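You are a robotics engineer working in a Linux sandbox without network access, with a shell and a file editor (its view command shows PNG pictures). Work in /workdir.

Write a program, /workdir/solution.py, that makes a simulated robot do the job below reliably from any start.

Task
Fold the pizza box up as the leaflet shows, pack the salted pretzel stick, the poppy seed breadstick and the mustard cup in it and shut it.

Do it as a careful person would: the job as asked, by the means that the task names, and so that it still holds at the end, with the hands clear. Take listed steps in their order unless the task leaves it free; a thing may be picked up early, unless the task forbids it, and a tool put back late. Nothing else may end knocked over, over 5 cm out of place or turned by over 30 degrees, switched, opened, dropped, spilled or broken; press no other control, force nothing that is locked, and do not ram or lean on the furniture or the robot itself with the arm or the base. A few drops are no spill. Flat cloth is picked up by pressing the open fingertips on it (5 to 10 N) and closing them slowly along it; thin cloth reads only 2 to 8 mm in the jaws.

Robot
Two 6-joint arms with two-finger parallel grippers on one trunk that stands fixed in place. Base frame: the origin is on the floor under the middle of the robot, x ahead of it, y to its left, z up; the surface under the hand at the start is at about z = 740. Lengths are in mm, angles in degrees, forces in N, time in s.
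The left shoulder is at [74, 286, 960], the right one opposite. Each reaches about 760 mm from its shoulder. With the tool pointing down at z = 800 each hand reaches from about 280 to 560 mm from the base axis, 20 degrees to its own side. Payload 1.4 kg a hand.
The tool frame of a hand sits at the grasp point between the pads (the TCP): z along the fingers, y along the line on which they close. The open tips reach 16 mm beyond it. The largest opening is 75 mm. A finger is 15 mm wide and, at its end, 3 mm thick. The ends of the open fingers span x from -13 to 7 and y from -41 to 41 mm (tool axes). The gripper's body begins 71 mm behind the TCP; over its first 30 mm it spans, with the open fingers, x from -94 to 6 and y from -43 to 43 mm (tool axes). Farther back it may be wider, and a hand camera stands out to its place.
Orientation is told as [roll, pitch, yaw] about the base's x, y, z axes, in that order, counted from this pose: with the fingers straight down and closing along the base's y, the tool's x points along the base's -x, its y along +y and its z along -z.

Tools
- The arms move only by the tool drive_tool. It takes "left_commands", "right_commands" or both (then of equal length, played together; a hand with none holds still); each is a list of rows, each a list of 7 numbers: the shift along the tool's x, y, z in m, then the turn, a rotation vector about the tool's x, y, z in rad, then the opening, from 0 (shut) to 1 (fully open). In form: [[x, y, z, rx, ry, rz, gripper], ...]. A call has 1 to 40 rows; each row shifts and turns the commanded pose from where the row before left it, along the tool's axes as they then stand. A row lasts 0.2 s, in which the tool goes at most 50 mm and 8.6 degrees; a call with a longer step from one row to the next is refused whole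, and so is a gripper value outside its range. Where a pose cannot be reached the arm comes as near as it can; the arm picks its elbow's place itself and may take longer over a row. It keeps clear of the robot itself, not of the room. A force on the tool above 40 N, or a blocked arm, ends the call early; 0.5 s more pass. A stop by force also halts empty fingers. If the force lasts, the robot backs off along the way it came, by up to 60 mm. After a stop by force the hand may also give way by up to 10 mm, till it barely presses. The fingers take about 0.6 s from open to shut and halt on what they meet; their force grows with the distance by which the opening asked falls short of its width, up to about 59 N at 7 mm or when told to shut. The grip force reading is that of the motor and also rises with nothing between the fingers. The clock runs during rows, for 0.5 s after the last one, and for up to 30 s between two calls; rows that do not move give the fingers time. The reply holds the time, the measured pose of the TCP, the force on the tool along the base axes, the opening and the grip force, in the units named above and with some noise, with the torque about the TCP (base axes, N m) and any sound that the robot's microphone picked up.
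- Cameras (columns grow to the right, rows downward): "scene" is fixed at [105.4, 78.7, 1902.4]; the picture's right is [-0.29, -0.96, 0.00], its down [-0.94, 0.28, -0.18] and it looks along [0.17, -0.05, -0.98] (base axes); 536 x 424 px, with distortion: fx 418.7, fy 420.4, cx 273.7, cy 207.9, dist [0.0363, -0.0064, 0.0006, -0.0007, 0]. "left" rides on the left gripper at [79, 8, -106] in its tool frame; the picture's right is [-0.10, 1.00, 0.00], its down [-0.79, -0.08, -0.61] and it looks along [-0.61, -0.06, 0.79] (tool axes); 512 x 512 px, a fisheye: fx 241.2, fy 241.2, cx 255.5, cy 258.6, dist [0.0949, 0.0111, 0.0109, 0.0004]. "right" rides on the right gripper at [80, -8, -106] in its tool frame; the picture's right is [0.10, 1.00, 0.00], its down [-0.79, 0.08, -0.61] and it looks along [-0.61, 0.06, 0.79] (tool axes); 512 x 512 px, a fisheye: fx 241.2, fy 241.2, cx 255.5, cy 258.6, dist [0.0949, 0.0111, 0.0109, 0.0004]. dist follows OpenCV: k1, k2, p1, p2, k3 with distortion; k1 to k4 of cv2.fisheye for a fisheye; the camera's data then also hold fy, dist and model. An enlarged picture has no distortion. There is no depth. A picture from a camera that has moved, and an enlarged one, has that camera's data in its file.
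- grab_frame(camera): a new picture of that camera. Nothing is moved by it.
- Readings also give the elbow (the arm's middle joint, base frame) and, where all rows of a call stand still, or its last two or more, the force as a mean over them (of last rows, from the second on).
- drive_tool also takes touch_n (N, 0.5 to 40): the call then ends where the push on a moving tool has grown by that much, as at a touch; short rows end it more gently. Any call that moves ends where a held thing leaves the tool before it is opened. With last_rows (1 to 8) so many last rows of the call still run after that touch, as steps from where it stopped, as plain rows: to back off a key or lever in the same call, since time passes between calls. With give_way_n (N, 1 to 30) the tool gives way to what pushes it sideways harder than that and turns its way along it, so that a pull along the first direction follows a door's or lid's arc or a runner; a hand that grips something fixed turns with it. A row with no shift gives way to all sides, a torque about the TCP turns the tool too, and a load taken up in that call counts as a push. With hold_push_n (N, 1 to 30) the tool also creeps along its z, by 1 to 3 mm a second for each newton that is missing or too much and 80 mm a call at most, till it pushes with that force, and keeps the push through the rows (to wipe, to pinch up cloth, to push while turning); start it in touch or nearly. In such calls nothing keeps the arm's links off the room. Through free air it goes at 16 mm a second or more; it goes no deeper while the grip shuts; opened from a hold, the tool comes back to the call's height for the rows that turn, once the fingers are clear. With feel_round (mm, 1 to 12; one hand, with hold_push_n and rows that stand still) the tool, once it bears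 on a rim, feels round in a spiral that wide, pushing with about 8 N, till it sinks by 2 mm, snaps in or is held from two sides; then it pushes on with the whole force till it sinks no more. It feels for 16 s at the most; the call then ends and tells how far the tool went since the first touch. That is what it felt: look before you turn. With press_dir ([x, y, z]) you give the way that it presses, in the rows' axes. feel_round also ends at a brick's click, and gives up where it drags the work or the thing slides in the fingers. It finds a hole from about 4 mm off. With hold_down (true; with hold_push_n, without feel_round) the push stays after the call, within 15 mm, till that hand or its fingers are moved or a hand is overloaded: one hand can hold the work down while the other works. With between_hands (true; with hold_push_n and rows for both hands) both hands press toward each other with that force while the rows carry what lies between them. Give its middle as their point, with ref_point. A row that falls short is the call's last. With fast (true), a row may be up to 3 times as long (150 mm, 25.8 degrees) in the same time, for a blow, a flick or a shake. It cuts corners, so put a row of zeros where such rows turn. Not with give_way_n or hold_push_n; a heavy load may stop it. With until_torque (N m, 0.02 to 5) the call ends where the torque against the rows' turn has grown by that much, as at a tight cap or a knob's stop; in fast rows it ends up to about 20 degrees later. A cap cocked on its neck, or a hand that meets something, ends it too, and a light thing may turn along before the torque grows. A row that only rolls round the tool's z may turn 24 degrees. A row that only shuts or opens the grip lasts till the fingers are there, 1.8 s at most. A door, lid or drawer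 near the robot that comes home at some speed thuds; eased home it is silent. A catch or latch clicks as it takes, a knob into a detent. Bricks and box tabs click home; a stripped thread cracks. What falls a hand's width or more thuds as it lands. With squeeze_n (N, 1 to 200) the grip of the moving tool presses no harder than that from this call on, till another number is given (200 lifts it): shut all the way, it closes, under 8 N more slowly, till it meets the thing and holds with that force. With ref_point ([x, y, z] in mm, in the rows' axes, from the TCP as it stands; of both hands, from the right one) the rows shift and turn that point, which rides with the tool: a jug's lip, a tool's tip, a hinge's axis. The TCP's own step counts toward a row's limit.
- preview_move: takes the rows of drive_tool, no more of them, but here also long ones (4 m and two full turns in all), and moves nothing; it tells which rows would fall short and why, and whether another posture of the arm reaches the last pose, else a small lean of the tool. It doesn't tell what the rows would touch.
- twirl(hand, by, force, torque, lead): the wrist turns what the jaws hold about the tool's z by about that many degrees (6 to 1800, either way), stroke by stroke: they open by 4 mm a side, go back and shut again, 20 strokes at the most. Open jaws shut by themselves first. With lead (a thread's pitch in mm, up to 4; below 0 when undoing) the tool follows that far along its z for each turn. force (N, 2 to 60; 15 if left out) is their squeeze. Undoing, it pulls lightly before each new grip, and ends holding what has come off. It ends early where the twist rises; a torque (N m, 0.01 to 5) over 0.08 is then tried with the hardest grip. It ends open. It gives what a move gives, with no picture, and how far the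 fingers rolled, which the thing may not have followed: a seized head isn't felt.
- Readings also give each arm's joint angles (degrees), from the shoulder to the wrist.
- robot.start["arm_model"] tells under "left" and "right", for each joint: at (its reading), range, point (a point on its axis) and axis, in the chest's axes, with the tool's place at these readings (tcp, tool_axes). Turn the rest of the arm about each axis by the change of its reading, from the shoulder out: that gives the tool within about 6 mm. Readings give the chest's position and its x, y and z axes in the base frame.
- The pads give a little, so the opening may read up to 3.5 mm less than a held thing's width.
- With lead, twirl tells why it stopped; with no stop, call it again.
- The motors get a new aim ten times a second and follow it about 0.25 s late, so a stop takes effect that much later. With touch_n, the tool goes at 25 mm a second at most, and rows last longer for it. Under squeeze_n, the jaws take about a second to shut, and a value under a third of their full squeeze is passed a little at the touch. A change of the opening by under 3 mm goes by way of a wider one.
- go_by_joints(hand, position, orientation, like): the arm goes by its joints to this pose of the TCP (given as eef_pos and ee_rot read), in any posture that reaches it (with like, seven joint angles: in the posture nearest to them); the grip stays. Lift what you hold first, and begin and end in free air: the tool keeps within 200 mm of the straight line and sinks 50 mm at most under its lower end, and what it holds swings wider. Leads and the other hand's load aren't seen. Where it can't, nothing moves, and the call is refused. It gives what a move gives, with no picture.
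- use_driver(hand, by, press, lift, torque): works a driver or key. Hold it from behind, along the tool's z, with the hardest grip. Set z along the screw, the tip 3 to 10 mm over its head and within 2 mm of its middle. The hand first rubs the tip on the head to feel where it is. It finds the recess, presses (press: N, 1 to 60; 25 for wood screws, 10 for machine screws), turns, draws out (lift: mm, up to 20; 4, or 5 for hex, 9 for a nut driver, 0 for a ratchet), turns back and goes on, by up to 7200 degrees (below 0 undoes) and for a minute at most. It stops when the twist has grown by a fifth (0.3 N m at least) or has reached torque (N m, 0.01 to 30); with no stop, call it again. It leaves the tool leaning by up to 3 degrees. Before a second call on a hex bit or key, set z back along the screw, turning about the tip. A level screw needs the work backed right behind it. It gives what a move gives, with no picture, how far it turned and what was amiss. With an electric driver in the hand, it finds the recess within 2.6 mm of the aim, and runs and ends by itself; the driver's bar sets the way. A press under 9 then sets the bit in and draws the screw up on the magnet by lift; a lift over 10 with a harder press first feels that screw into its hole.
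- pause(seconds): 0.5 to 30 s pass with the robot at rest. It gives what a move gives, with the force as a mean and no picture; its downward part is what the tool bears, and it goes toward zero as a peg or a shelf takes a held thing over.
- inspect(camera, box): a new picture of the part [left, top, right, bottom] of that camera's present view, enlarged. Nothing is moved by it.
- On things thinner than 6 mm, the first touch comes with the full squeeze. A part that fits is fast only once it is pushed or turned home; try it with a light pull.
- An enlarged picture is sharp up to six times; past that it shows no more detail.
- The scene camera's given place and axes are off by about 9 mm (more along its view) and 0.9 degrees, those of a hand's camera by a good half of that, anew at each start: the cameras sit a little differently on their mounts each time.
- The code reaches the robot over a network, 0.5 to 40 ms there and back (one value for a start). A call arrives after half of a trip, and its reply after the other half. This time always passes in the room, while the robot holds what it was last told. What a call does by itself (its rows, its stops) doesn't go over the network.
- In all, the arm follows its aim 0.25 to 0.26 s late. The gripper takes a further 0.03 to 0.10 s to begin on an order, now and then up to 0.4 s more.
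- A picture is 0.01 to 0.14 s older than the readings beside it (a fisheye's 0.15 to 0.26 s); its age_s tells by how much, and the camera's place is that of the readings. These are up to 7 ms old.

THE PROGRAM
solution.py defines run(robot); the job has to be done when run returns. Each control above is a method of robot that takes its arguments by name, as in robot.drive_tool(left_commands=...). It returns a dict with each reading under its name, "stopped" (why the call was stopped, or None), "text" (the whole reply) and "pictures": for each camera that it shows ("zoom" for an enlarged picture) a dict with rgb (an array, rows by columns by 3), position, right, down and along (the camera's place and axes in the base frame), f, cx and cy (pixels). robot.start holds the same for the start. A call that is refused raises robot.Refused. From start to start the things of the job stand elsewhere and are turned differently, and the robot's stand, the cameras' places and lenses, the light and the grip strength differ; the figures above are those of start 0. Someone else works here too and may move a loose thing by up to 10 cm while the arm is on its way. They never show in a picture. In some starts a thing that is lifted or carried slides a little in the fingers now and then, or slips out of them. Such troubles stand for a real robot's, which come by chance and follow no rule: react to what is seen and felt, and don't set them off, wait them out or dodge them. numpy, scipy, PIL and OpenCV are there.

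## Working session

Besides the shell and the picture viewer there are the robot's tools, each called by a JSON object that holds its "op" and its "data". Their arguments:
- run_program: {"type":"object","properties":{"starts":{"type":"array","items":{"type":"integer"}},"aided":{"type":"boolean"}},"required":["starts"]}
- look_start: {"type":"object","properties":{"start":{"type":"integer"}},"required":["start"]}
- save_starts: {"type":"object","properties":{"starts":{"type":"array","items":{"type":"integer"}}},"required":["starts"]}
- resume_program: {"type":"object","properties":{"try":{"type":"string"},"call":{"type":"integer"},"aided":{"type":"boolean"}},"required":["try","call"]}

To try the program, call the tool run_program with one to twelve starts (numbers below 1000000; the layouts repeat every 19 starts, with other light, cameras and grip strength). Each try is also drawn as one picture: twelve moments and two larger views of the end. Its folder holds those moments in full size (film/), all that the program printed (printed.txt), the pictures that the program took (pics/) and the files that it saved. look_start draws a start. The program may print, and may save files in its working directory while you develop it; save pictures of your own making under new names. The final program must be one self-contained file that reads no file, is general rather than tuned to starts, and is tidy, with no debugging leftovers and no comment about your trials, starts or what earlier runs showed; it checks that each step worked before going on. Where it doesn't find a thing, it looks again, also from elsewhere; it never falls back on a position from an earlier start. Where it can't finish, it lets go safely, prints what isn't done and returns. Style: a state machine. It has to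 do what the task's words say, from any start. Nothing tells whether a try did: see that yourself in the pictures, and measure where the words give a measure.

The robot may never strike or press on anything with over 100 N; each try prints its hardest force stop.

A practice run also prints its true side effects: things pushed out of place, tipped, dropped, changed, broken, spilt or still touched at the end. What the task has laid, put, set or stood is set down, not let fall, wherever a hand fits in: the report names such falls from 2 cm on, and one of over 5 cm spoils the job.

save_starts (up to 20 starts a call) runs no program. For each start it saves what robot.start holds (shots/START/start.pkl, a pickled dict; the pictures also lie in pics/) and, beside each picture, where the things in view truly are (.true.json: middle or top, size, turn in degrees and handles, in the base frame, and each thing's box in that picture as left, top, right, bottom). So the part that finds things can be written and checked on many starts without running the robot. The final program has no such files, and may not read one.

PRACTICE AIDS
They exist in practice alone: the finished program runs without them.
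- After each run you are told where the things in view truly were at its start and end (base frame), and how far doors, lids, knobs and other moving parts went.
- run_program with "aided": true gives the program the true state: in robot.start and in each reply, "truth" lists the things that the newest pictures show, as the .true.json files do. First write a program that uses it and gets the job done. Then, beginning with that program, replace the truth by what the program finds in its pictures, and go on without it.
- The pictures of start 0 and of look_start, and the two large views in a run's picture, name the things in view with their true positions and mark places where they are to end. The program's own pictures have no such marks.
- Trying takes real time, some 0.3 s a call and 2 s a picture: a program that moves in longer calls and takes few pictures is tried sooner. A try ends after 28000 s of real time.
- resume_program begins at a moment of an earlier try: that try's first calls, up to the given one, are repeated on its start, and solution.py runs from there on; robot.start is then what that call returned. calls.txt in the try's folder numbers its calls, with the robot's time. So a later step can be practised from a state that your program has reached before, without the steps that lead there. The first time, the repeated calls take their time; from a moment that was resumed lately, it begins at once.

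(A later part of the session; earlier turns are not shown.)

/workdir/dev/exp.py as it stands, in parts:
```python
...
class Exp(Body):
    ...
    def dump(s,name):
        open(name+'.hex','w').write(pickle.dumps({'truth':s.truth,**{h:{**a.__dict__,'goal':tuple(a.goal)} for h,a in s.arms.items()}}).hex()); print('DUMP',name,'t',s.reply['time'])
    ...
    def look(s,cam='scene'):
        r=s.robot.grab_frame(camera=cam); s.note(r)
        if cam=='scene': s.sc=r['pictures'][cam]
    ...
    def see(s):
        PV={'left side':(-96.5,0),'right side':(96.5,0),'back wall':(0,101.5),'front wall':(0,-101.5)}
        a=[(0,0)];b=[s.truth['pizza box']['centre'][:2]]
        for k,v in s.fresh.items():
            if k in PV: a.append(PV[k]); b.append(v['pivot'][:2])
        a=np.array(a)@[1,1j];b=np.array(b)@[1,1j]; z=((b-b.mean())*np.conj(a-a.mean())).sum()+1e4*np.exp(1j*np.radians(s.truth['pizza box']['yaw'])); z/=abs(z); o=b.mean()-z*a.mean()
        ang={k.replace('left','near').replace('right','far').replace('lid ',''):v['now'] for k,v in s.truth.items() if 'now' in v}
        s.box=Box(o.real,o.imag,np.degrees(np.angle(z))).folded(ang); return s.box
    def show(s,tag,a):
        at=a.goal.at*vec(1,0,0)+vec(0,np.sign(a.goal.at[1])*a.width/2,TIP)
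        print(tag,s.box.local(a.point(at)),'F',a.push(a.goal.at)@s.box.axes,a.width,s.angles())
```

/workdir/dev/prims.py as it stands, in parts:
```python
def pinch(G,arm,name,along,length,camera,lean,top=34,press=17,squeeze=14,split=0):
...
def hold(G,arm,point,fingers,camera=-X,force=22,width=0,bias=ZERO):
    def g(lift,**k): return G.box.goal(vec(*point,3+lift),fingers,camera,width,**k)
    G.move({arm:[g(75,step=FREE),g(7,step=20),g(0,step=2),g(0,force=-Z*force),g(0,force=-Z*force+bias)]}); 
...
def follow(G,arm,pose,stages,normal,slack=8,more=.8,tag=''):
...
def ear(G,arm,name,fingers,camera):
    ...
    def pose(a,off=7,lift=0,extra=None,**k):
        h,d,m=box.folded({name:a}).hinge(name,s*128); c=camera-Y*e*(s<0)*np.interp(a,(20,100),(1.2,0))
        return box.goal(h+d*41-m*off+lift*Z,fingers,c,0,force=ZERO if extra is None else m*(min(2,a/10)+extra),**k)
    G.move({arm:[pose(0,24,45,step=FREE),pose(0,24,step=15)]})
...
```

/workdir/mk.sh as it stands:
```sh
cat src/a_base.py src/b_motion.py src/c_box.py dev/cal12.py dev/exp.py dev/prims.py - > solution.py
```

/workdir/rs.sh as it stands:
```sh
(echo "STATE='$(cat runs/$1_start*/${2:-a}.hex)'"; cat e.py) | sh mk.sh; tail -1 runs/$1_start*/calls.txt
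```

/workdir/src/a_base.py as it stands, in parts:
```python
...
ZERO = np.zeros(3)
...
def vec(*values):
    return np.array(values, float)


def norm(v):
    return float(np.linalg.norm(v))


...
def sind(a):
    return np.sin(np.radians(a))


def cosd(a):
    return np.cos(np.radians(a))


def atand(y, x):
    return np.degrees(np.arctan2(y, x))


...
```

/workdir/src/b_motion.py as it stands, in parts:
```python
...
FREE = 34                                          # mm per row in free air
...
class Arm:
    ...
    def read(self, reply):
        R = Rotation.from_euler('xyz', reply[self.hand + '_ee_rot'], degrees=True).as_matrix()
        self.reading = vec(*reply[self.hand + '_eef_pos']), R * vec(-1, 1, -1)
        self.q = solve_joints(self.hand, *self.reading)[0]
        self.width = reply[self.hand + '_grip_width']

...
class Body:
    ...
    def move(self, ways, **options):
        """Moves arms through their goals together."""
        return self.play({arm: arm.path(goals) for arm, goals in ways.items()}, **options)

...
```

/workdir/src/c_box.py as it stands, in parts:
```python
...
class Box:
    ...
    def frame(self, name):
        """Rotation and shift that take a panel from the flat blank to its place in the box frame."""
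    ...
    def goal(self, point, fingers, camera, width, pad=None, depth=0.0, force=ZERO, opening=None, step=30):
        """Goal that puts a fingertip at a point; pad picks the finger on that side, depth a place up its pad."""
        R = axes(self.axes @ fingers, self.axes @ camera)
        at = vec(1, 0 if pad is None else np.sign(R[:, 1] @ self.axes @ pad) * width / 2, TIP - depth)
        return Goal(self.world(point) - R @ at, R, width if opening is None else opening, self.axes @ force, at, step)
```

{"op": "resume_program", "data": {"try": "047_start12", "call": 59, "aided": true}}

```text
start 12: the program ran to its end; ended at 163 s after 72 calls; force stops 0; side effects: none; picture: runs/049_start12/film.png
truly, at the start (base frame, mm): pizza box middle [417.0, -61.0, 741.0], turned 6.0 degrees; salted pretzel stick middle [316.0, -386.0, 766.0], turned 55.0 degrees; pizza box inside top [417.0, -59.0, 743.0], turned 6.0 degrees; poppy seed breadstick middle [372.0, -429.0, 766.0], turned 50.0 degrees; mustard cup middle [230.0, 421.0, 755.0], turned 170.0 degrees; pizza box left front ear middle [309.0, -200.0, 741.0], turned to -0.0 degrees (shut 90.0, open 0.0); pizza box inner wall middle [436.0, -245.0, 741.0], turned to 0.0 degrees (shut 90.0, open 0.0); pizza box wall top middle [433.0, -217.0, 741.0], turned to -0.0 degrees (shut 90.0, open 0.0); pizza box front wall middle [430.0, -188.0, 741.0], turned to -0.0 degrees (shut 90.0, open 0.0); white serving board middle [344.0, -408.0, 746.0], turned -37.0 degrees; pizza box lid flap middle [381.0, 304.0, 741.0], turned to 0.0 degrees (shut 90.0, open 0.0); pizza box left side middle [296.0, -73.0, 741.0], turned to 0.0 degrees (shut 90.0, open 0.0); pizza box left lid wing middle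 [281.0, 179.0, 741.0], turned to 0.0 degrees (shut 90.0, open 0.0); pizza box right front ear middle [551.0, -176.0, 741.0], turned to -0.0 degrees (shut 90.0, open 0.0); pizza box lid middle [393.0, 187.0, 741.0], turned to 0.0 degrees (shut 90.0, open 0.0); pizza box left back ear middle [283.0, 53.0, 741.0], turned to 0.0 degrees (shut 90.0, open 0.0)
truly, at the end (base frame, mm): pizza box middle [384.0, -53.0, 741.0], turned 0.0 degrees; salted pretzel stick middle [316.0, -386.0, 766.0], turned 55.0 degrees; pizza box inside top [384.0, -52.0, 743.0], turned 0.0 degrees; poppy seed breadstick middle [372.0, -429.0, 766.0], turned 50.0 degrees; mustard cup middle [230.0, 421.0, 755.0], turned 170.0 degrees; white serving board middle [344.0, -408.0, 746.0], turned -37.0 degrees; pizza box lid flap middle [383.0, 313.0, 742.0], turned to 0.0 degrees (shut 90.0, open 0.0); pizza box lid middle [383.0, 196.0, 741.0], turned to 0.0 degrees (shut 90.0, open 0.0); pizza box left lid wing middle [271.0, 199.0, 742.0], turned to 0.1 degrees (shut 90.0, open 0.0); pizza box inner wall middle [384.0, -238.0, 742.0], turned to -0.0 degrees (shut 90.0, open 0.0); pizza box right lid wing middle [495.0, 199.0, 742.0], turned to 0.1 degrees (shut 90.0, open 0.0); pizza box wall top middle [384.0, -210.0, 742.0], turned to -0.0 degrees (shut 90.0, open 0.0); pizza box back wall middle [383.0, 74.0, 741.0], turned to -0.0 degrees (shut 90.0, open 0.0); pizza box front wall middle [384.0, -181.0, 742.0], turned to 0.0 degrees (shut 90.0, open 0.0); pizza box left back ear middle [305.0, 49.0, 775.0], turned to 80.3 degrees (shut 90.0, open 0.0); pizza box left front ear middle [306.0, -156.0, 775.0], turned to 81.0 degrees (shut 90.0, open 0.0)
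truly, parts that move: pizza box left front ear turns from 90 (shut) to 0 (open) degrees: -0 at the start, -1.1 to 142.9 on the way, 81 at the end; pizza box inner wall turns from 90 (shut) to 0 (open) degrees: 0 at the start, 0 to 0 on the way, -0 at the end; pizza box wall top turns from 90 (shut) to 0 (open) degrees: -0 at the start, -0 to -0 on the way, -0 at the end; pizza box front wall turns from 90 (shut) to 0 (open) degrees: -0 at the start, -0 to 0.1 on the way, 0 at the end; pizza box lid flap turns from 90 (shut) to 0 (open) degrees: 0 at the start, 0 to 0 on the way, 0 at the end; pizza box left side turns from 90 (shut) to 0 (open) degrees: 0 at the start, 0 to 83.1 on the way, 70.7 at the end; pizza box left lid wing turns from 90 (shut) to 0 (open) degrees: 0 at the start, 0 to 0.1 on the way, 0.1 at the end; pizza box right front ear turns from 90 (shut) to 0 (open) degrees: -0 at the start, -0.8 to 154.8 on the way, 88.2 at the end
grip [ 97.1 -47.   21.2] F [0.2 0.3 0.7] 2.1 |355 -55 742 -1 0 rs=84
carry [126.  -46.6  24.1] F [0.3 0.3 0. ] 2.1 |383 -54 743 0 1
let [127.2 -47.6  81. ] F [-0.   0.5  1.3] 44.8 |384 -53 742 0 0 rs=82
45 lag -7 +0.0 [ 71.3 127.   36.7] F [-0.6 -0.6  0.1] 0.0 |384 -53 741 0 0 ls=80 rbe=52 rs=84
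90 lag -8 +0.0 [62.3 96.8 39.9] F [-0.1 -0.7  0.1] 0.0 |384 -53 741 0 0 rbe=96 rs=81
135 lag -8 +0.0 [77.2 71.7 39.9] F [ 0.4 -1.2 -0.4] 0.0 |384 -53 741 0 0 rbe=152 rs=77
rel [ 65.6 120.6  83.3] F [ 0.  -0.4 -0.4] 0.0 |384 -53 741 0 0 rbe=86
45 lag -8 +0.0 [-73.7 125.3  37.3] F [1.2 0.1 1.4] 0.0 |384 -53 741 0 0 lbe=52 ls=83
90 lag -7 +0.0 [-61.6  97.5  41.9] F [ 0.4 -1.  -0.3] 0.0 |384 -53 741 0 0 lbe=96 ls=81
135 lag -8 +0.0 [-76.   69.6  39.5] F [-0.2 -0.6 -0.5] 0.0 |384 -53 741 0 0 lbe=142 ls=74
rel [-67.7 119.4  83.7] F [-0. -0.  0.] 0.0 |384 -53 741 0 0 lbe=80
45 lag -7 +0.0 [  74.3 -127.3   37.6] F [-0.7  0.5  0.6] 0.0 |384 -53 741 0 0 rfe=50 rs=83
90 lag -6 +0.0 [ 63.1 -98.4  40.7] F [0.1 0.8 0.6] 0.0 |384 -53 741 0 0 rfe=94
135 lag -7 +0.0 [ 79.9 -72.2  41.3] F [0.2 1.1 0.1] 0.0 |384 -53 741 0 0 rfe=155 rs=77
rel [  68.4 -122.1   86.3] F [-0.1  0.6 -0.4] 0.0 |384 -53 741 0 0 rfe=88
45 lag -8 +0.0 [ -76.2 -126.1   39.6] F [ 1.  -0.   1.1] 0.0 |384 -53 741 0 0 lfe=50 ls=81
90 lag -5 +0.0 [-66.7 -99.4  43.6] F [0.2 0.6 0.7] 0.0 |384 -53 741 0 0 lfe=94 ls=78
135 lag -6 +0.0 [-81.4 -72.9  40.6] F [-0.3  0.8  0.1] 0.0 |384 -53 741 0 0 lfe=142 ls=71
rel [ -70.2 -117.8   87.4] F [ 0.1 -0.1 -0.4] 0.0 |384 -53 741 0 0 lfe=81
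DUMP a t 163.0
```

```bash
cd /workdir; python - <<'E'
s=open('dev/prims.py').read()
s=s.replace("m*(min(2,a/10)+extra)","m*(min(1.1,a/10)+extra)")
s+='''def raise_front(G,arm,u=0):
    box=G.box; H=vec(u,-101.5,1.5); R,t=box.frame('inner wall'); E=R@vec(u,-210,-1.5)+t; c0=atand(E[2]-1.5,-101.5-E[1]); print('E',E,c0)
    def way(c): return -Y*cosd(c)+Z*sind(c), Y*sind(c)+Z*cosd(c)
    def pose(c,back=0,lift=0,extra=None,**k):
        d,m=way(c); tilt=np.interp(c,(25,95),(35,0)); f=-Z*cosd(tilt)+Y*sind(tilt); depth=np.interp(c,(c0,40,80,100),((E[2]-1.5)/cosd(35),20,20,13))
        F=ZERO if extra is None else m*(min(2.6,(c-c0)*.1)+extra)-d*np.interp(c,(20,70),(3,0))
        return box.goal(H+d*np.interp(c,(c0,30),(norm(E-H),105))-(Y*cosd(tilt)+Z*sind(tilt))*5-Y*back+lift*Z,f,-X,0,None,depth,force=F,**k)
    G.move({arm:[pose(c0,9,40,step=FREE),pose(c0,9,6,step=12),pose(c0,9,step=3),pose(c0,extra=0,step=3)]}); G.show('hook',arm)
    follow(G,arm,pose,[np.linspace(c0+4,30,5),(37,44,52,60),(68,76,84,92,100)],lambda c:way(c)[1])
def roll(G,arm,u=0):
    box=G.box; P=vec(u,-98,52.7)
    def way(b): return Y*sind(b)+Z*cosd(b), Y*cosd(b)-Z*sind(b)
    def pose(b,extra=0,**k):
        d,m=way(b); w=np.interp(b,(30,80,100,140),(0,64,64,42))
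        return box.goal(P+d*np.interp(b,(90,140),(41,36))-m*2-Y*np.interp(b,(45,135),(3,0)),-Z,-X,w,Y,force=way(min(b,95))[1]*(np.interp(b,(10,45,110,140),(3,6,6,3))+extra),**k)
    follow(G,arm,pose,[(20,30,40),(50,60,70),(80,90,100)],lambda b:way(b)[1],tag='roll')
    for b in (115,128,140): G.move({arm:[pose(b)]}); G.show('r%d'%b,arm)
    for w in (30,20,12,6):
        G.move({arm:[box.goal(vec(u,-103,20),-Z,-X,w,-Y)]}); G.show('w%d %d'%(w,G.reply[arm.hand+'_grasp_force']),arm)
'''
open('dev/prims.py','w').write(s)
E
cat > e.py <<'E'
def run(robot):
    G=Exp(robot,STATE); R=G.R; L=G.L
    G.move({L:[G.box.goal(vec(0,60,90),vec(.1,-.3,-1),-X,0,step=FREE)],R:[G.box.goal(vec(-20,-175,75),-Z,-X,75,step=FREE)]}); G.look('right'); G.see()
    hold(G,L,(-10,45),vec(.1,-.3,-1),bias=-3*Y)
    pinch(G,R,'wall top',-18,57.3,-X,0,top=48)
    G.dump('b')
    raise_front(G,R); G.dump('c')
    roll(G,R)
    G.look('right'); G.dump('a')
E
sh rs.sh 049
```

```text
131 163.1 s inspect
```

{"op": "resume_program", "data": {"try": "049_start12", "call": 131, "aided": true}}

```text
start 12: the program ran to its end; ended at 200 s after 43 calls; force stops 0; side effects: snack box is still touched; picture: runs/050_start12/film.png
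truly, at the start (base frame, mm): pizza box middle [417.0, -61.0, 741.0], turned 6.0 degrees; salted pretzel stick middle [316.0, -386.0, 766.0], turned 55.0 degrees; pizza box inside top [417.0, -59.0, 743.0], turned 6.0 degrees; poppy seed breadstick middle [372.0, -429.0, 766.0], turned 50.0 degrees; mustard cup middle [230.0, 421.0, 755.0], turned 170.0 degrees; pizza box left front ear middle [309.0, -200.0, 741.0], turned to -0.0 degrees (shut 90.0, open 0.0); pizza box inner wall middle [436.0, -245.0, 741.0], turned to 0.0 degrees (shut 90.0, open 0.0); pizza box wall top middle [433.0, -217.0, 741.0], turned to -0.0 degrees (shut 90.0, open 0.0); pizza box front wall middle [430.0, -188.0, 741.0], turned to -0.0 degrees (shut 90.0, open 0.0); white serving board middle [344.0, -408.0, 746.0], turned -37.0 degrees; pizza box lid flap middle [381.0, 304.0, 741.0], turned to 0.0 degrees (shut 90.0, open 0.0); pizza box left side middle [296.0, -73.0, 741.0], turned to 0.0 degrees (shut 90.0, open 0.0); pizza box left lid wing middle [281.0, 179.0, 741.0], turned to 0.0 degrees (shut 90.0, open 0.0); pizza box right front ear middle [551.0, -176.0, 741.0], turned to -0.0 degrees (shut 90.0, open 0.0); pizza box lid middle [393.0, 187.0, 741.0], turned to 0.0 degrees (shut 90.0, open 0.0); pizza box left back ear middle [283.0, 53.0, 741.0], turned to 0.0 degrees (shut 90.0, open 0.0)
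truly, at the end (base frame, mm): pizza box middle [384.0, -54.0, 741.0], turned 0.0 degrees; salted pretzel stick middle [316.0, -386.0, 766.0], turned 55.0 degrees; pizza box inside top [384.0, -52.0, 743.0], turned 0.0 degrees; poppy seed breadstick middle [372.0, -429.0, 766.0], turned 50.0 degrees; mustard cup middle [230.0, 421.0, 755.0], turned 170.0 degrees; pizza box front wall middle [384.0, -181.0, 741.0], turned to -0.0 degrees (shut 90.0, open 0.0); pizza box wall top middle [384.0, -210.0, 742.0], turned to 0.8 degrees (shut 90.0, open 0.0); pizza box right front ear middle [455.0, -153.0, 771.0], turned to 88.2 degrees (shut 90.0, open 0.0); pizza box left front ear middle [306.0, -157.0, 775.0], turned to 81.0 degrees (shut 90.0, open 0.0); pizza box back wall middle [383.0, 74.0, 741.0], turned to 0.1 degrees (shut 90.0, open 0.0); pizza box left back ear middle [305.0, 49.0, 775.0], turned to 80.3 degrees (shut 90.0, open 0.0); pizza box inner wall middle [384.0, -238.0, 742.0], turned to -0.9 degrees (shut 90.0, open 0.0); pizza box right back ear middle [455.0, 47.0, 771.0], turned to 86.4 degrees (shut 90.0, open 0.0); pizza box left side middle [279.0, -54.0, 766.0], turned to 70.7 degrees (shut 90.0, open 0.0); pizza box right side middle [483.0, -53.0, 767.0], turned to 82.3 degrees (shut 90.0, open 0.0); pizza box lid middle [383.0, 196.0, 742.0], turned to -0.1 degrees (shut 90.0, open 0.0)
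truly, parts that move: pizza box left front ear turns from 90 (shut) to 0 (open) degrees: -0 at the start, -1.1 to 142.9 on the way, 81 at the end; pizza box inner wall turns from 90 (shut) to 0 (open) degrees: 0 at the start, -0.9 to 0 on the way, -0.9 at the end; pizza box wall top turns from 90 (shut) to 0 (open) degrees: -0 at the start, -0 to 0.9 on the way, 0.8 at the end; pizza box front wall turns from 90 (shut) to 0 (open) degrees: -0 at the start, -0.1 to 0.1 on the way, -0 at the end; pizza box lid flap turns from 90 (shut) to 0 (open) degrees: 0 at the start, 0 to 0 on the way, 0 at the end; pizza box left side turns from 90 (shut) to 0 (open) degrees: 0 at the start, 0 to 83.1 on the way, 70.7 at the end; pizza box left lid wing turns from 90 (shut) to 0 (open) degrees: 0 at the start, 0 to 0.1 on the way, 0.1 at the end; pizza box right front ear turns from 90 (shut) to 0 (open) degrees: -0 at the start, -0.8 to 154.8 on the way, 88.2 at the end
shut [ -20.4 -136.7    2.2] F [  0.3   5.4 -16.4] 70.7 |384 -53 741 0 0 lbe=80 lfe=81 ls=71 rbe=86 rfe=88 rs=77
tilt 0 [ -25.4 -127.7    4.7] F [  1.2   0.3 -17.5] 44.8 |384 -53 741 0 0 rfe=111 rs=92
rel [ -18.6 -136.8   48. ] F [ 0.  -0.2  0.5] 74.9 |384 -53 741 0 0 rfe=88 rs=82
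DUMP b t 181.2
E [   0.  -210.     0.1] -0.7348403529360288
hook [   1.4 -204.9    8.4] F [-0.4  1.2 -1.5] 23.2 |384 -53 741 0 0
30 lag -14 +0.0 [  -2.5 -171.8   47.3] F [-0.1 -0.7  0.8] 0.0 |384 -53 741 0 0
60 lag -13 +0.0 [   1.7 -139.4   77.1] F [-0.1 -0.2  0. ] 0.0 |384 -54 741 0 0
100 lag -14 +0.0 [  1.8 -73.   90.8] F [ 0.2 -0.1  0.4] 0.0 |384 -54 741 0 0
DUMP c t 189.3
roll40 lag -24 +0.0 [  2.4 -49.7  79.4] F [ 0.3 -0.4  0.7] 12.9 |384 -54 741 0 0
roll70 lag -14 +0.0 [  0.1 -55.8  55.5] F [ 0.1 -0.   0.7] 50.7 |384 -54 741 0 0
roll100 lag -19 +0.0 [ -5.7 -69.6  30.1] F [ 0.3 -0.2  1.2] 63.8 |384 -54 741 0 0
r115 [ -5.6 -72.5  21.4] F [0.1 0.1 1.5] 58.3 |384 -54 741 0 0
r128 [ -4.8 -74.3  19. ] F [ 0.1 -0.1  1. ] 48.8 |384 -54 741 0 0
r140 [ -4.3 -77.7  16.2] F [ 0.2 -0.2  1.5] 42.8 |384 -54 741 0 0
w30 0 [   3.  -100.    18.5] F [-0.1 -0.4 -0. ] 30.8 |384 -54 741 0 0
w20 0 [  -2.7 -102.4   15.7] F [ 0.4 -0.4  1.6] 21.9 |384 -54 741 0 0
w12 0 [  -0.2 -100.7   20.3] F [ 0.1 -0.4 -0.3] 12.7 |384 -54 741 0 0
w6 0 [  -1.7 -101.9   20.2] F [ 0.2 -0.3  0. ] 6.5 |384 -54 741 0 0
DUMP a t 199.7
```

```bash
cd /workdir && ls && wc -l src/* dev/*.py e.py && cat mk.sh rs.sh
```

```text
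dev
e.py
e_pinch.py
last.sh
m.png
mk.sh
mont.py
pics
rs.sh
runs
shots
solution.py
src
start0
t.py
t2.py
   89 src/a_base.py
  221 src/b_motion.py
   76 src/c_box.py
   23 dev/arm1.py
    4 dev/cal12.py
   43 dev/exp.py
   15 dev/lib0.py
   72 dev/lib1.py
   31 dev/offline_cal.py
   92 dev/prims.py
   18 dev/rig2.py
   80 dev/vis1.py
    9 e.py
  773 total
cat src/a_base.py src/b_motion.py src/c_box.py dev/cal12.py dev/exp.py dev/prims.py - > solution.py
(echo "STATE='$(cat runs/$1_start*/${2:-a}.hex)'"; cat e.py) | sh mk.sh; tail -1 runs/$1_start*/calls.txt
```

```bash
cd /workdir && cat src/a_base.py src/b_motion.py src/c_box.py
```

```text
"""Folds a pizza box from its flat blank, packs two bread sticks and a mustard cup and shuts it."""
import re
from collections import namedtuple

import cv2
import numpy as np
from scipy.optimize import least_squares
from scipy.spatial.transform import Rotation

X, Y, Z = np.eye(3)
ZERO = np.zeros(3)
HANDS = ('left', 'right')
TABLE = 740.0


class Upset(Exception):
    """A move did not run as planned."""


class GiveUp(Exception):
    """A step cannot be finished."""


# ---------------------------------------------------------------- geometry

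def vec(*values):
    return np.array(values, float)


def norm(v):
    return float(np.linalg.norm(v))


def unit(v):
    return np.asarray(v, float) / norm(v)


def sind(a):
    return np.sin(np.radians(a))


def cosd(a):
    return np.cos(np.radians(a))


def atand(y, x):
    return np.degrees(np.arctan2(y, x))


def wrap(a, period=360.0):
    return (a + period / 2) % period - period / 2


def cross(a, b):
    return vec(a[1] * b[2] - a[2] * b[1], a[2] * b[0] - a[0] * b[2], a[0] * b[1] - a[1] * b[0])


def rx(a):
    c, s = cosd(a), sind(a)
    return np.array([[1, 0, 0], [0, c, -s], [0, s, c]])


def ry(a):
    c, s = cosd(a), sind(a)
    return np.array([[c, 0, s], [0, 1, 0], [-s, 0, c]])


def rz(a):
    c, s = cosd(a), sind(a)
    return np.array([[c, -s, 0], [s, c, 0], [0, 0, 1]])


def turn(w):
    """Matrix of a rotation vector in degrees."""
    return cv2.Rodrigues(np.radians(np.asarray(w, float)))[0]


def turn_of(R):
    """Rotation vector of a matrix, in degrees."""
    return np.degrees(Rotation.from_matrix(R).as_rotvec())


def axes(z, x):
    """Tool axes with the fingers along z and the camera toward x."""
    z = unit(z)
    x = unit(x - z * (z @ x))
    return np.column_stack([x, cross(z, x), z])


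# ---------------------------------------------------------------- arms

SHOULDER = {'left': vec(60, 300, 960), 'right': vec(60, -300, 960)}
STIFFNESS = np.radians([80, 80, 80, 10, 10, 10])   # N m per degree
FRICTION_LAG = vec(.2, .48, .4, .3, .32, .28)      # degrees
FLEX = vec(.05, .05, .05, .45, .7, .5)             # degrees per N m that the readings miss
JOINT_LIMIT = vec(150, 150, 150, 88.5, 88.5, 118)
MAX_LEAD = 115                                     # mm by which a command may lie beyond the tool
TIP = 15.5
OPEN = 75.0
FREE = 34                                          # mm per row in free air

# Where the TCP truly is to be, the opening, the force that the tool point `at` is to exert,
# and how many mm a row may cover on the way there.
Goal = namedtuple('Goal', 'p R opening force at step', defaults=(ZERO, ZERO, 30))


def chain(hand, q):
    """TCP, tool axes and the (point, axis) of each joint."""
    p, R = SHOULDER[hand], rz(q[0])
    joints = [(p, Z)]
    for link, angle in ((vec(20, 0, 0), q[1]), (vec(0, 0, 264), q[2]), (vec(-60, 0, 245), q[3])):
        p = p + R @ link
        joints.append((p, R[:, 1]))
        R = R @ ry(angle)
    p = p + R[:, 2] * 73.9
    joints.append((p, -R[:, 0]))
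    R = R @ rx(-q[4])
    joints.append((p, -R[:, 2]))
    R = R @ rz(-q[5])
    return p + R @ vec(44, 0, 166.7), R, joints


def solve_joints(hand, p, R):
    """Joint angles for a pose, and the room left to the nearest limit (about degrees)."""
    wrist = p - R @ vec(44, 0, 166.7) - SHOULDER[hand]
    q1 = atand(wrist[1], wrist[0])
    out, across, z = vec(cosd(q1), sind(q1), 0), vec(-sind(q1), cosd(q1), 0), R[:, 2]
    link = unit(z - across * (across @ z))
    reach = wrist - 73.9 * link - 20 * out
    bend = np.degrees(np.arccos(np.clip((reach @ reach - 264 ** 2 - 252.2 ** 2) / (528 * 252.2), -1, .99)))
    q2 = atand(reach @ out, reach[2]) - atand(252.2 * sind(bend), 264 + 252.2 * cosd(bend))
    q3 = bend + 13.78
    side = cross(link, across)
    q = vec(q1, q2, q3, atand(link @ out, link[2]) % 360 - q2 - q3, np.degrees(np.arcsin(across @ z)),
            atand(cross(side, R[:, 0]) @ z, -side @ R[:, 0]))
    return q, min((513 - norm(reach)) / 3, *(JOINT_LIMIT - abs(q)))


def jacobian(joints, point):
    """Joint torques (N m) per newton at a point."""
    return np.array([cross(axis, point - origin) for origin, axis in joints]) / 1000


def true_pose(hand, cal, q):
    """Tool pose at joint readings q; cal holds joint offsets, sag and the shoulder's error."""
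    _, R, joints = chain(hand, q)
    at = [origin for origin, _ in joints]
    masses = (((at[1] + at[2]) / 2, 1.4), ((at[2] + at[3]) / 2, 1.0),
              ((at[3] + at[4]) / 2 + joints[4][1] * 40, .45), (at[4] + R[:, 2] * 50, 1.0))
    q = q + cal[:6]
    for i in range(1, 5):
        lever = sum(m * (c - at[i]) for c, m in masses[i - 1:])
        q[i] += cal[5 + i] * cross(lever, joints[i][1])[2] * .00981
    p, R, _ = chain(hand, q)
    base = turn(cal[13:16])
    return base @ (p - SHOULDER[hand]) + SHOULDER[hand] + cal[10:13], base @ R


def blend(a, b, t):
    R = a.R @ turn(turn_of(a.R.T @ b.R) * t)
    return Goal(a.p + (b.p - a.p) * t, R, a.opening + (b.opening - a.opening) * t,
                a.force + (b.force - a.force) * t, a.at + (b.at - a.at) * t)


class Arm:
    """Turns true goals into commands, allowing for the soft joints and their friction."""

    def __init__(self, hand, reply):
        self.hand = hand
        self.cal = np.zeros(22)
        self.read(reply)
        self.resync(self.width)

    def read(self, reply):
        R = Rotation.from_euler('xyz', reply[self.hand + '_ee_rot'], degrees=True).as_matrix()
        self.reading = vec(*reply[self.hand + '_eef_pos']), R * vec(-1, 1, -1)
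        self.q = solve_joints(self.hand, *self.reading)[0]
        self.width = reply[self.hand + '_grip_width']

    def resync(self, opening):
        self.command = self.reading
        self.q_command = self.q
        self.q_wanted = self.q
        self.heading = np.zeros(6)
        self.goal = Goal(*true_pose(self.hand, self.cal, self.q), opening)

    def load(self):
        """Joint torques by which the arm presses on something."""
        return STIFFNESS * (self.q_command - FRICTION_LAG * self.heading - self.q)

    def pose(self):
        return true_pose(self.hand, self.cal, self.q - FLEX * self.load())

    def point(self, at=vec(1, 0, TIP)):
        p, R = self.pose()
        return p + R @ at

    def push(self, at=vec(1, 0, TIP)):
        """Force that a point of the tool exerts."""
        p, R, joints = chain(self.hand, self.q)
        weight = 1 / (STIFFNESS * FRICTION_LAG + .08)
        return np.linalg.lstsq(jacobian(joints, p + R @ at) * weight[:, None], self.load() * weight, rcond=None)[0]

    def aim(self, goal):
        """Joint command for a goal, and its room to the limits."""
        p, R = goal.p, goal.R
        q, room = solve_joints(self.hand, p, R)
        for _ in range(2):
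            p_true, R_true = true_pose(self.hand, self.cal, q)
            p_read, R_read, _ = chain(self.hand, q)
            q, room = solve_joints(self.hand, p + p_read - p_true, R @ R_true.T @ R_read)
        p, R, joints = chain(self.hand, q)
        J = jacobian(joints, p + R @ goal.at)
        lead = (1 / STIFFNESS + FLEX) * (J @ goal.force)
        q = q + lead * min(1, MAX_LEAD / (norm(J.T @ np.radians(lead)) * 1000 + 1e-6))
        return np.clip(q, -JOINT_LIMIT, JOINT_LIMIT), min(room, q[2] - 22, *(JOINT_LIMIT - abs(q)))

    def path(self, goals):
        """(joints, opening) for each row of a way through the goals: straight, or by the joints in free air."""
        rows = []
        for goal in goals:
            start = self.goal
            (first, _), (last, room) = self.aim(start), self.aim(goal)
            if room < -1: print('UNREACH', self.hand[0], goal.p.round(), last.round(), round(room))
            count = int(np.ceil(max(norm(goal.p - start.p) / goal.step, norm(turn_of(start.R.T @ goal.R)) / 7,
                                    norm(goal.force - start.force) / 7, 1e-6,
                                    abs(last - first).max() / 8 * (goal.step == FREE))))
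            for t in np.arange(1, count + 1) / count:
                between = blend(start, goal, t)
                rows.append((first + (last - first) * t if goal.step == FREE else self.aim(between)[0], between.opening))
            self.goal = goal
        return rows

    def commands(self, q, opening):
        """Commanded poses, one for each row, that take the arm to these joint angles."""
        self.heading = np.clip(self.heading + (q - self.q_wanted) / .3, -1, 1)
        self.q_wanted = q
        start, self.q_command = self.q_command, q + FRICTION_LAG * self.heading
        (p0, R0, _), (p, R, _) = chain(self.hand, start), chain(self.hand, self.q_command)
        count = int(max(norm(p - p0) / 40, norm(turn_of(R0.T @ R)) / 8.2)) + 1
        count += count > 1
        return [Goal(*chain(self.hand, start + (self.q_command - start) * (i + 1) / count)[:2], opening)
                for i in range(count)]

    def rows(self, commands):
        rows, (p0, R0) = [], self.command
        for p, R, opening, *_ in commands:
            rows.append([*(R0.T @ (p - p0) / 1000).tolist(), *np.radians(turn_of(R0.T @ R)).tolist(),
                         float(np.clip(opening / OPEN, 0, 1))])
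            p0, R0 = p, R
        return rows


class Body:
    """Both arms behind one way of moving."""

    def __init__(self, robot):
        self.robot = robot
        self.reply = robot.start
        self.arms = {hand: Arm(hand, robot.start) for hand in HANDS}

    def take(self, reply):
        self.reply = reply
        for arm in self.arms.values():
            arm.read(reply)

    def move(self, ways, **options):
        """Moves arms through their goals together."""
        return self.play({arm: arm.path(goals) for arm, goals in ways.items()}, **options)

    def play(self, paths, **options):
        length = max(map(len, paths.values()))
        self.heard = ''
        index = 0
        while index < length:
            batch = {arm: [] for arm in paths}
            size = 0
            while index < length and size < 30:
                for arm, path in paths.items():
                    batch[arm] += arm.commands(*path[min(index, len(path) - 1)])
                size = max(map(len, batch.values()))
                for commands in batch.values():
                    commands += commands[-1:] * (size - len(commands))
                index += 1
            self.take(self.robot.drive_tool(**self.cleared(batch), **options))
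            for arm, commands in batch.items():
                arm.command = commands[-1][:2]
                arm.q_command = solve_joints(arm.hand, *arm.command)[0]
            text = self.reply['text']
            self.heard += text
            odd=[l for l in text.split('\n') if not l.startswith(('time','left_','right_','chest','left joints','right joints','stops so'))]
            if odd: print('!!',self.reply['time'],str(odd)[:230])
            if self.reply['stopped'] or 'hand out' in text:
                raise Upset(self.reply['stopped'] or 'a pose was out of reach')

    def cleared(self, batch):
        """Rows for these commands; those that a push would lead into the trunk are moved off it."""
        for _ in range(9):
            rows = {arm.hand + '_commands': arm.rows(commands) for arm, commands in batch.items()}
            text = self.robot.preview_move(**rows)['text']
            short = re.search(r'(left|right) hand would fall short: row ([\d, ]+) \(row \d+: ([^;]*)', text)
            if not short:
                if _: print('shifted',_*5)
                return rows
            if 'body' not in short[3]:
                break
            commands = batch[self.arms[short[1]]]
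            for i in map(int, short[2].split(',')):
                commands[i - 1] = commands[i - 1]._replace(p=commands[i - 1].p + 5 * X)
        raise Upset(text)
# ---------------------------------------------------------------- the blank

def mirrored(polygon):
    return [(-u, v) for u, v in polygon][::-1]


def symmetric(half):
    return half + mirrored(half)


# Box frame: u across the blank and away from the robot, v toward the lid, z up from the table.
Panel = namedtuple('Panel', 'parent pivot out outline')
SIDE = [(96.5, -99.5), (148, -99.5), (148, 99.5), (96.5, 99.5)]
FRONT_EAR = [(99.5, -159), (135, -159), (146, -138), (146, -98.2), (99.5, -98.2)]
BACK_EAR = [(100.5, 98.2), (146, 98.2), (146, 137), (136, 157), (100.5, 157)]
WING = [(92.2, 158.5), (101, 161), (110, 166.5), (119, 176), (126.5, 187), (136, 206), (136, 323), (92.2, 340)]
PANELS = {
    'base': Panel(None, ZERO, Y, symmetric([(96.5, -101.5), (96.5, 101.5)])),
    'far side': Panel('base', 96.5 * X, X, SIDE),
    'near side': Panel('base', -96.5 * X, -X, mirrored(SIDE)),
    'far front ear': Panel('far side', -98.2 * Y, -Y, FRONT_EAR),
    'near front ear': Panel('near side', -98.2 * Y, -Y, mirrored(FRONT_EAR)),
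    'far back ear': Panel('far side', 98.2 * Y, Y, BACK_EAR),
    'near back ear': Panel('near side', 98.2 * Y, Y, mirrored(BACK_EAR)),
    'front wall': Panel('base', -101.5 * Y, -Y, symmetric([(98, -152.7), (98, -101.5)])),
    'wall top': Panel('front wall', -152.7 * Y, -Y, symmetric([(94.5, -159.6), (94.5, -152.7)])),
    'inner wall': Panel('wall top', -159.6 * Y, -Y,
                        symmetric([(36, -210), (39, -213), (68, -213), (71, -210), (91, -210), (94, -159.6)])),
    'back wall': Panel('base', 101.5 * Y, Y, symmetric([(97, 101.5), (97, 152.5)])),
    'lid': Panel('back wall', 152.5 * Y, Y, symmetric([(92.2, 152.5), (92.2, 345.5)])),
    'far wing': Panel('lid', 92.2 * X, X, WING),
    'near wing': Panel('lid', -92.2 * X, -X, mirrored(WING)),
    'flap': Panel('lid', 345.5 * Y, Y, symmetric([(88, 345.5), (75.5, 390)])),
}


class Box:
    """Pose of the blank on the table and the angle of each crease."""

    def __init__(self, x, y, yaw, angles=None):
        self.x, self.y, self.yaw = x, y, yaw
        self.angles = dict(angles or dict.fromkeys(PANELS, 0.0))
        self.origin = vec(x, y, TABLE)
        self.axes = rz(yaw) * vec(np.sign(cosd(yaw)), 1, 1)

    def folded(self, angles):
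        return Box(self.x, self.y, self.yaw, {**self.angles, **angles})

    def frame(self, name):
        """Rotation and shift that take a panel from the flat blank to its place in the box frame."""
        if name is None:
            return np.eye(3), 1.5 * Z
        panel = PANELS[name]
        R, t = self.frame(panel.parent)
        fold = turn(cross(panel.out, Z) * self.angles[name])
        return R @ fold, t + R @ (panel.pivot - fold @ panel.pivot)

    def hinge(self, name, along=0.0):
        """A point of a crease, the way to the panel's free edge, and the way in which it folds."""
        panel = PANELS[name]
        R, t = self.frame(name)
        return R @ (panel.pivot + along * abs(cross(panel.out, Z))) + t, R @ panel.out, R[:, 2]

    def world(self, point):
        return self.origin + np.asarray(point) @ self.axes.T

    def local(self, point):
        return (point - self.origin) @ self.axes

    def goal(self, point, fingers, camera, width, pad=None, depth=0.0, force=ZERO, opening=None, step=30):
        """Goal that puts a fingertip at a point; pad picks the finger on that side, depth a place up its pad."""
        R = axes(self.axes @ fingers, self.axes @ camera)
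        at = vec(1, 0 if pad is None else np.sign(R[:, 1] @ self.axes @ pad) * width / 2, TIP - depth)
        return Goal(self.world(point) - R @ at, R, width if opening is None else opening, self.axes @ force, at, step)
```

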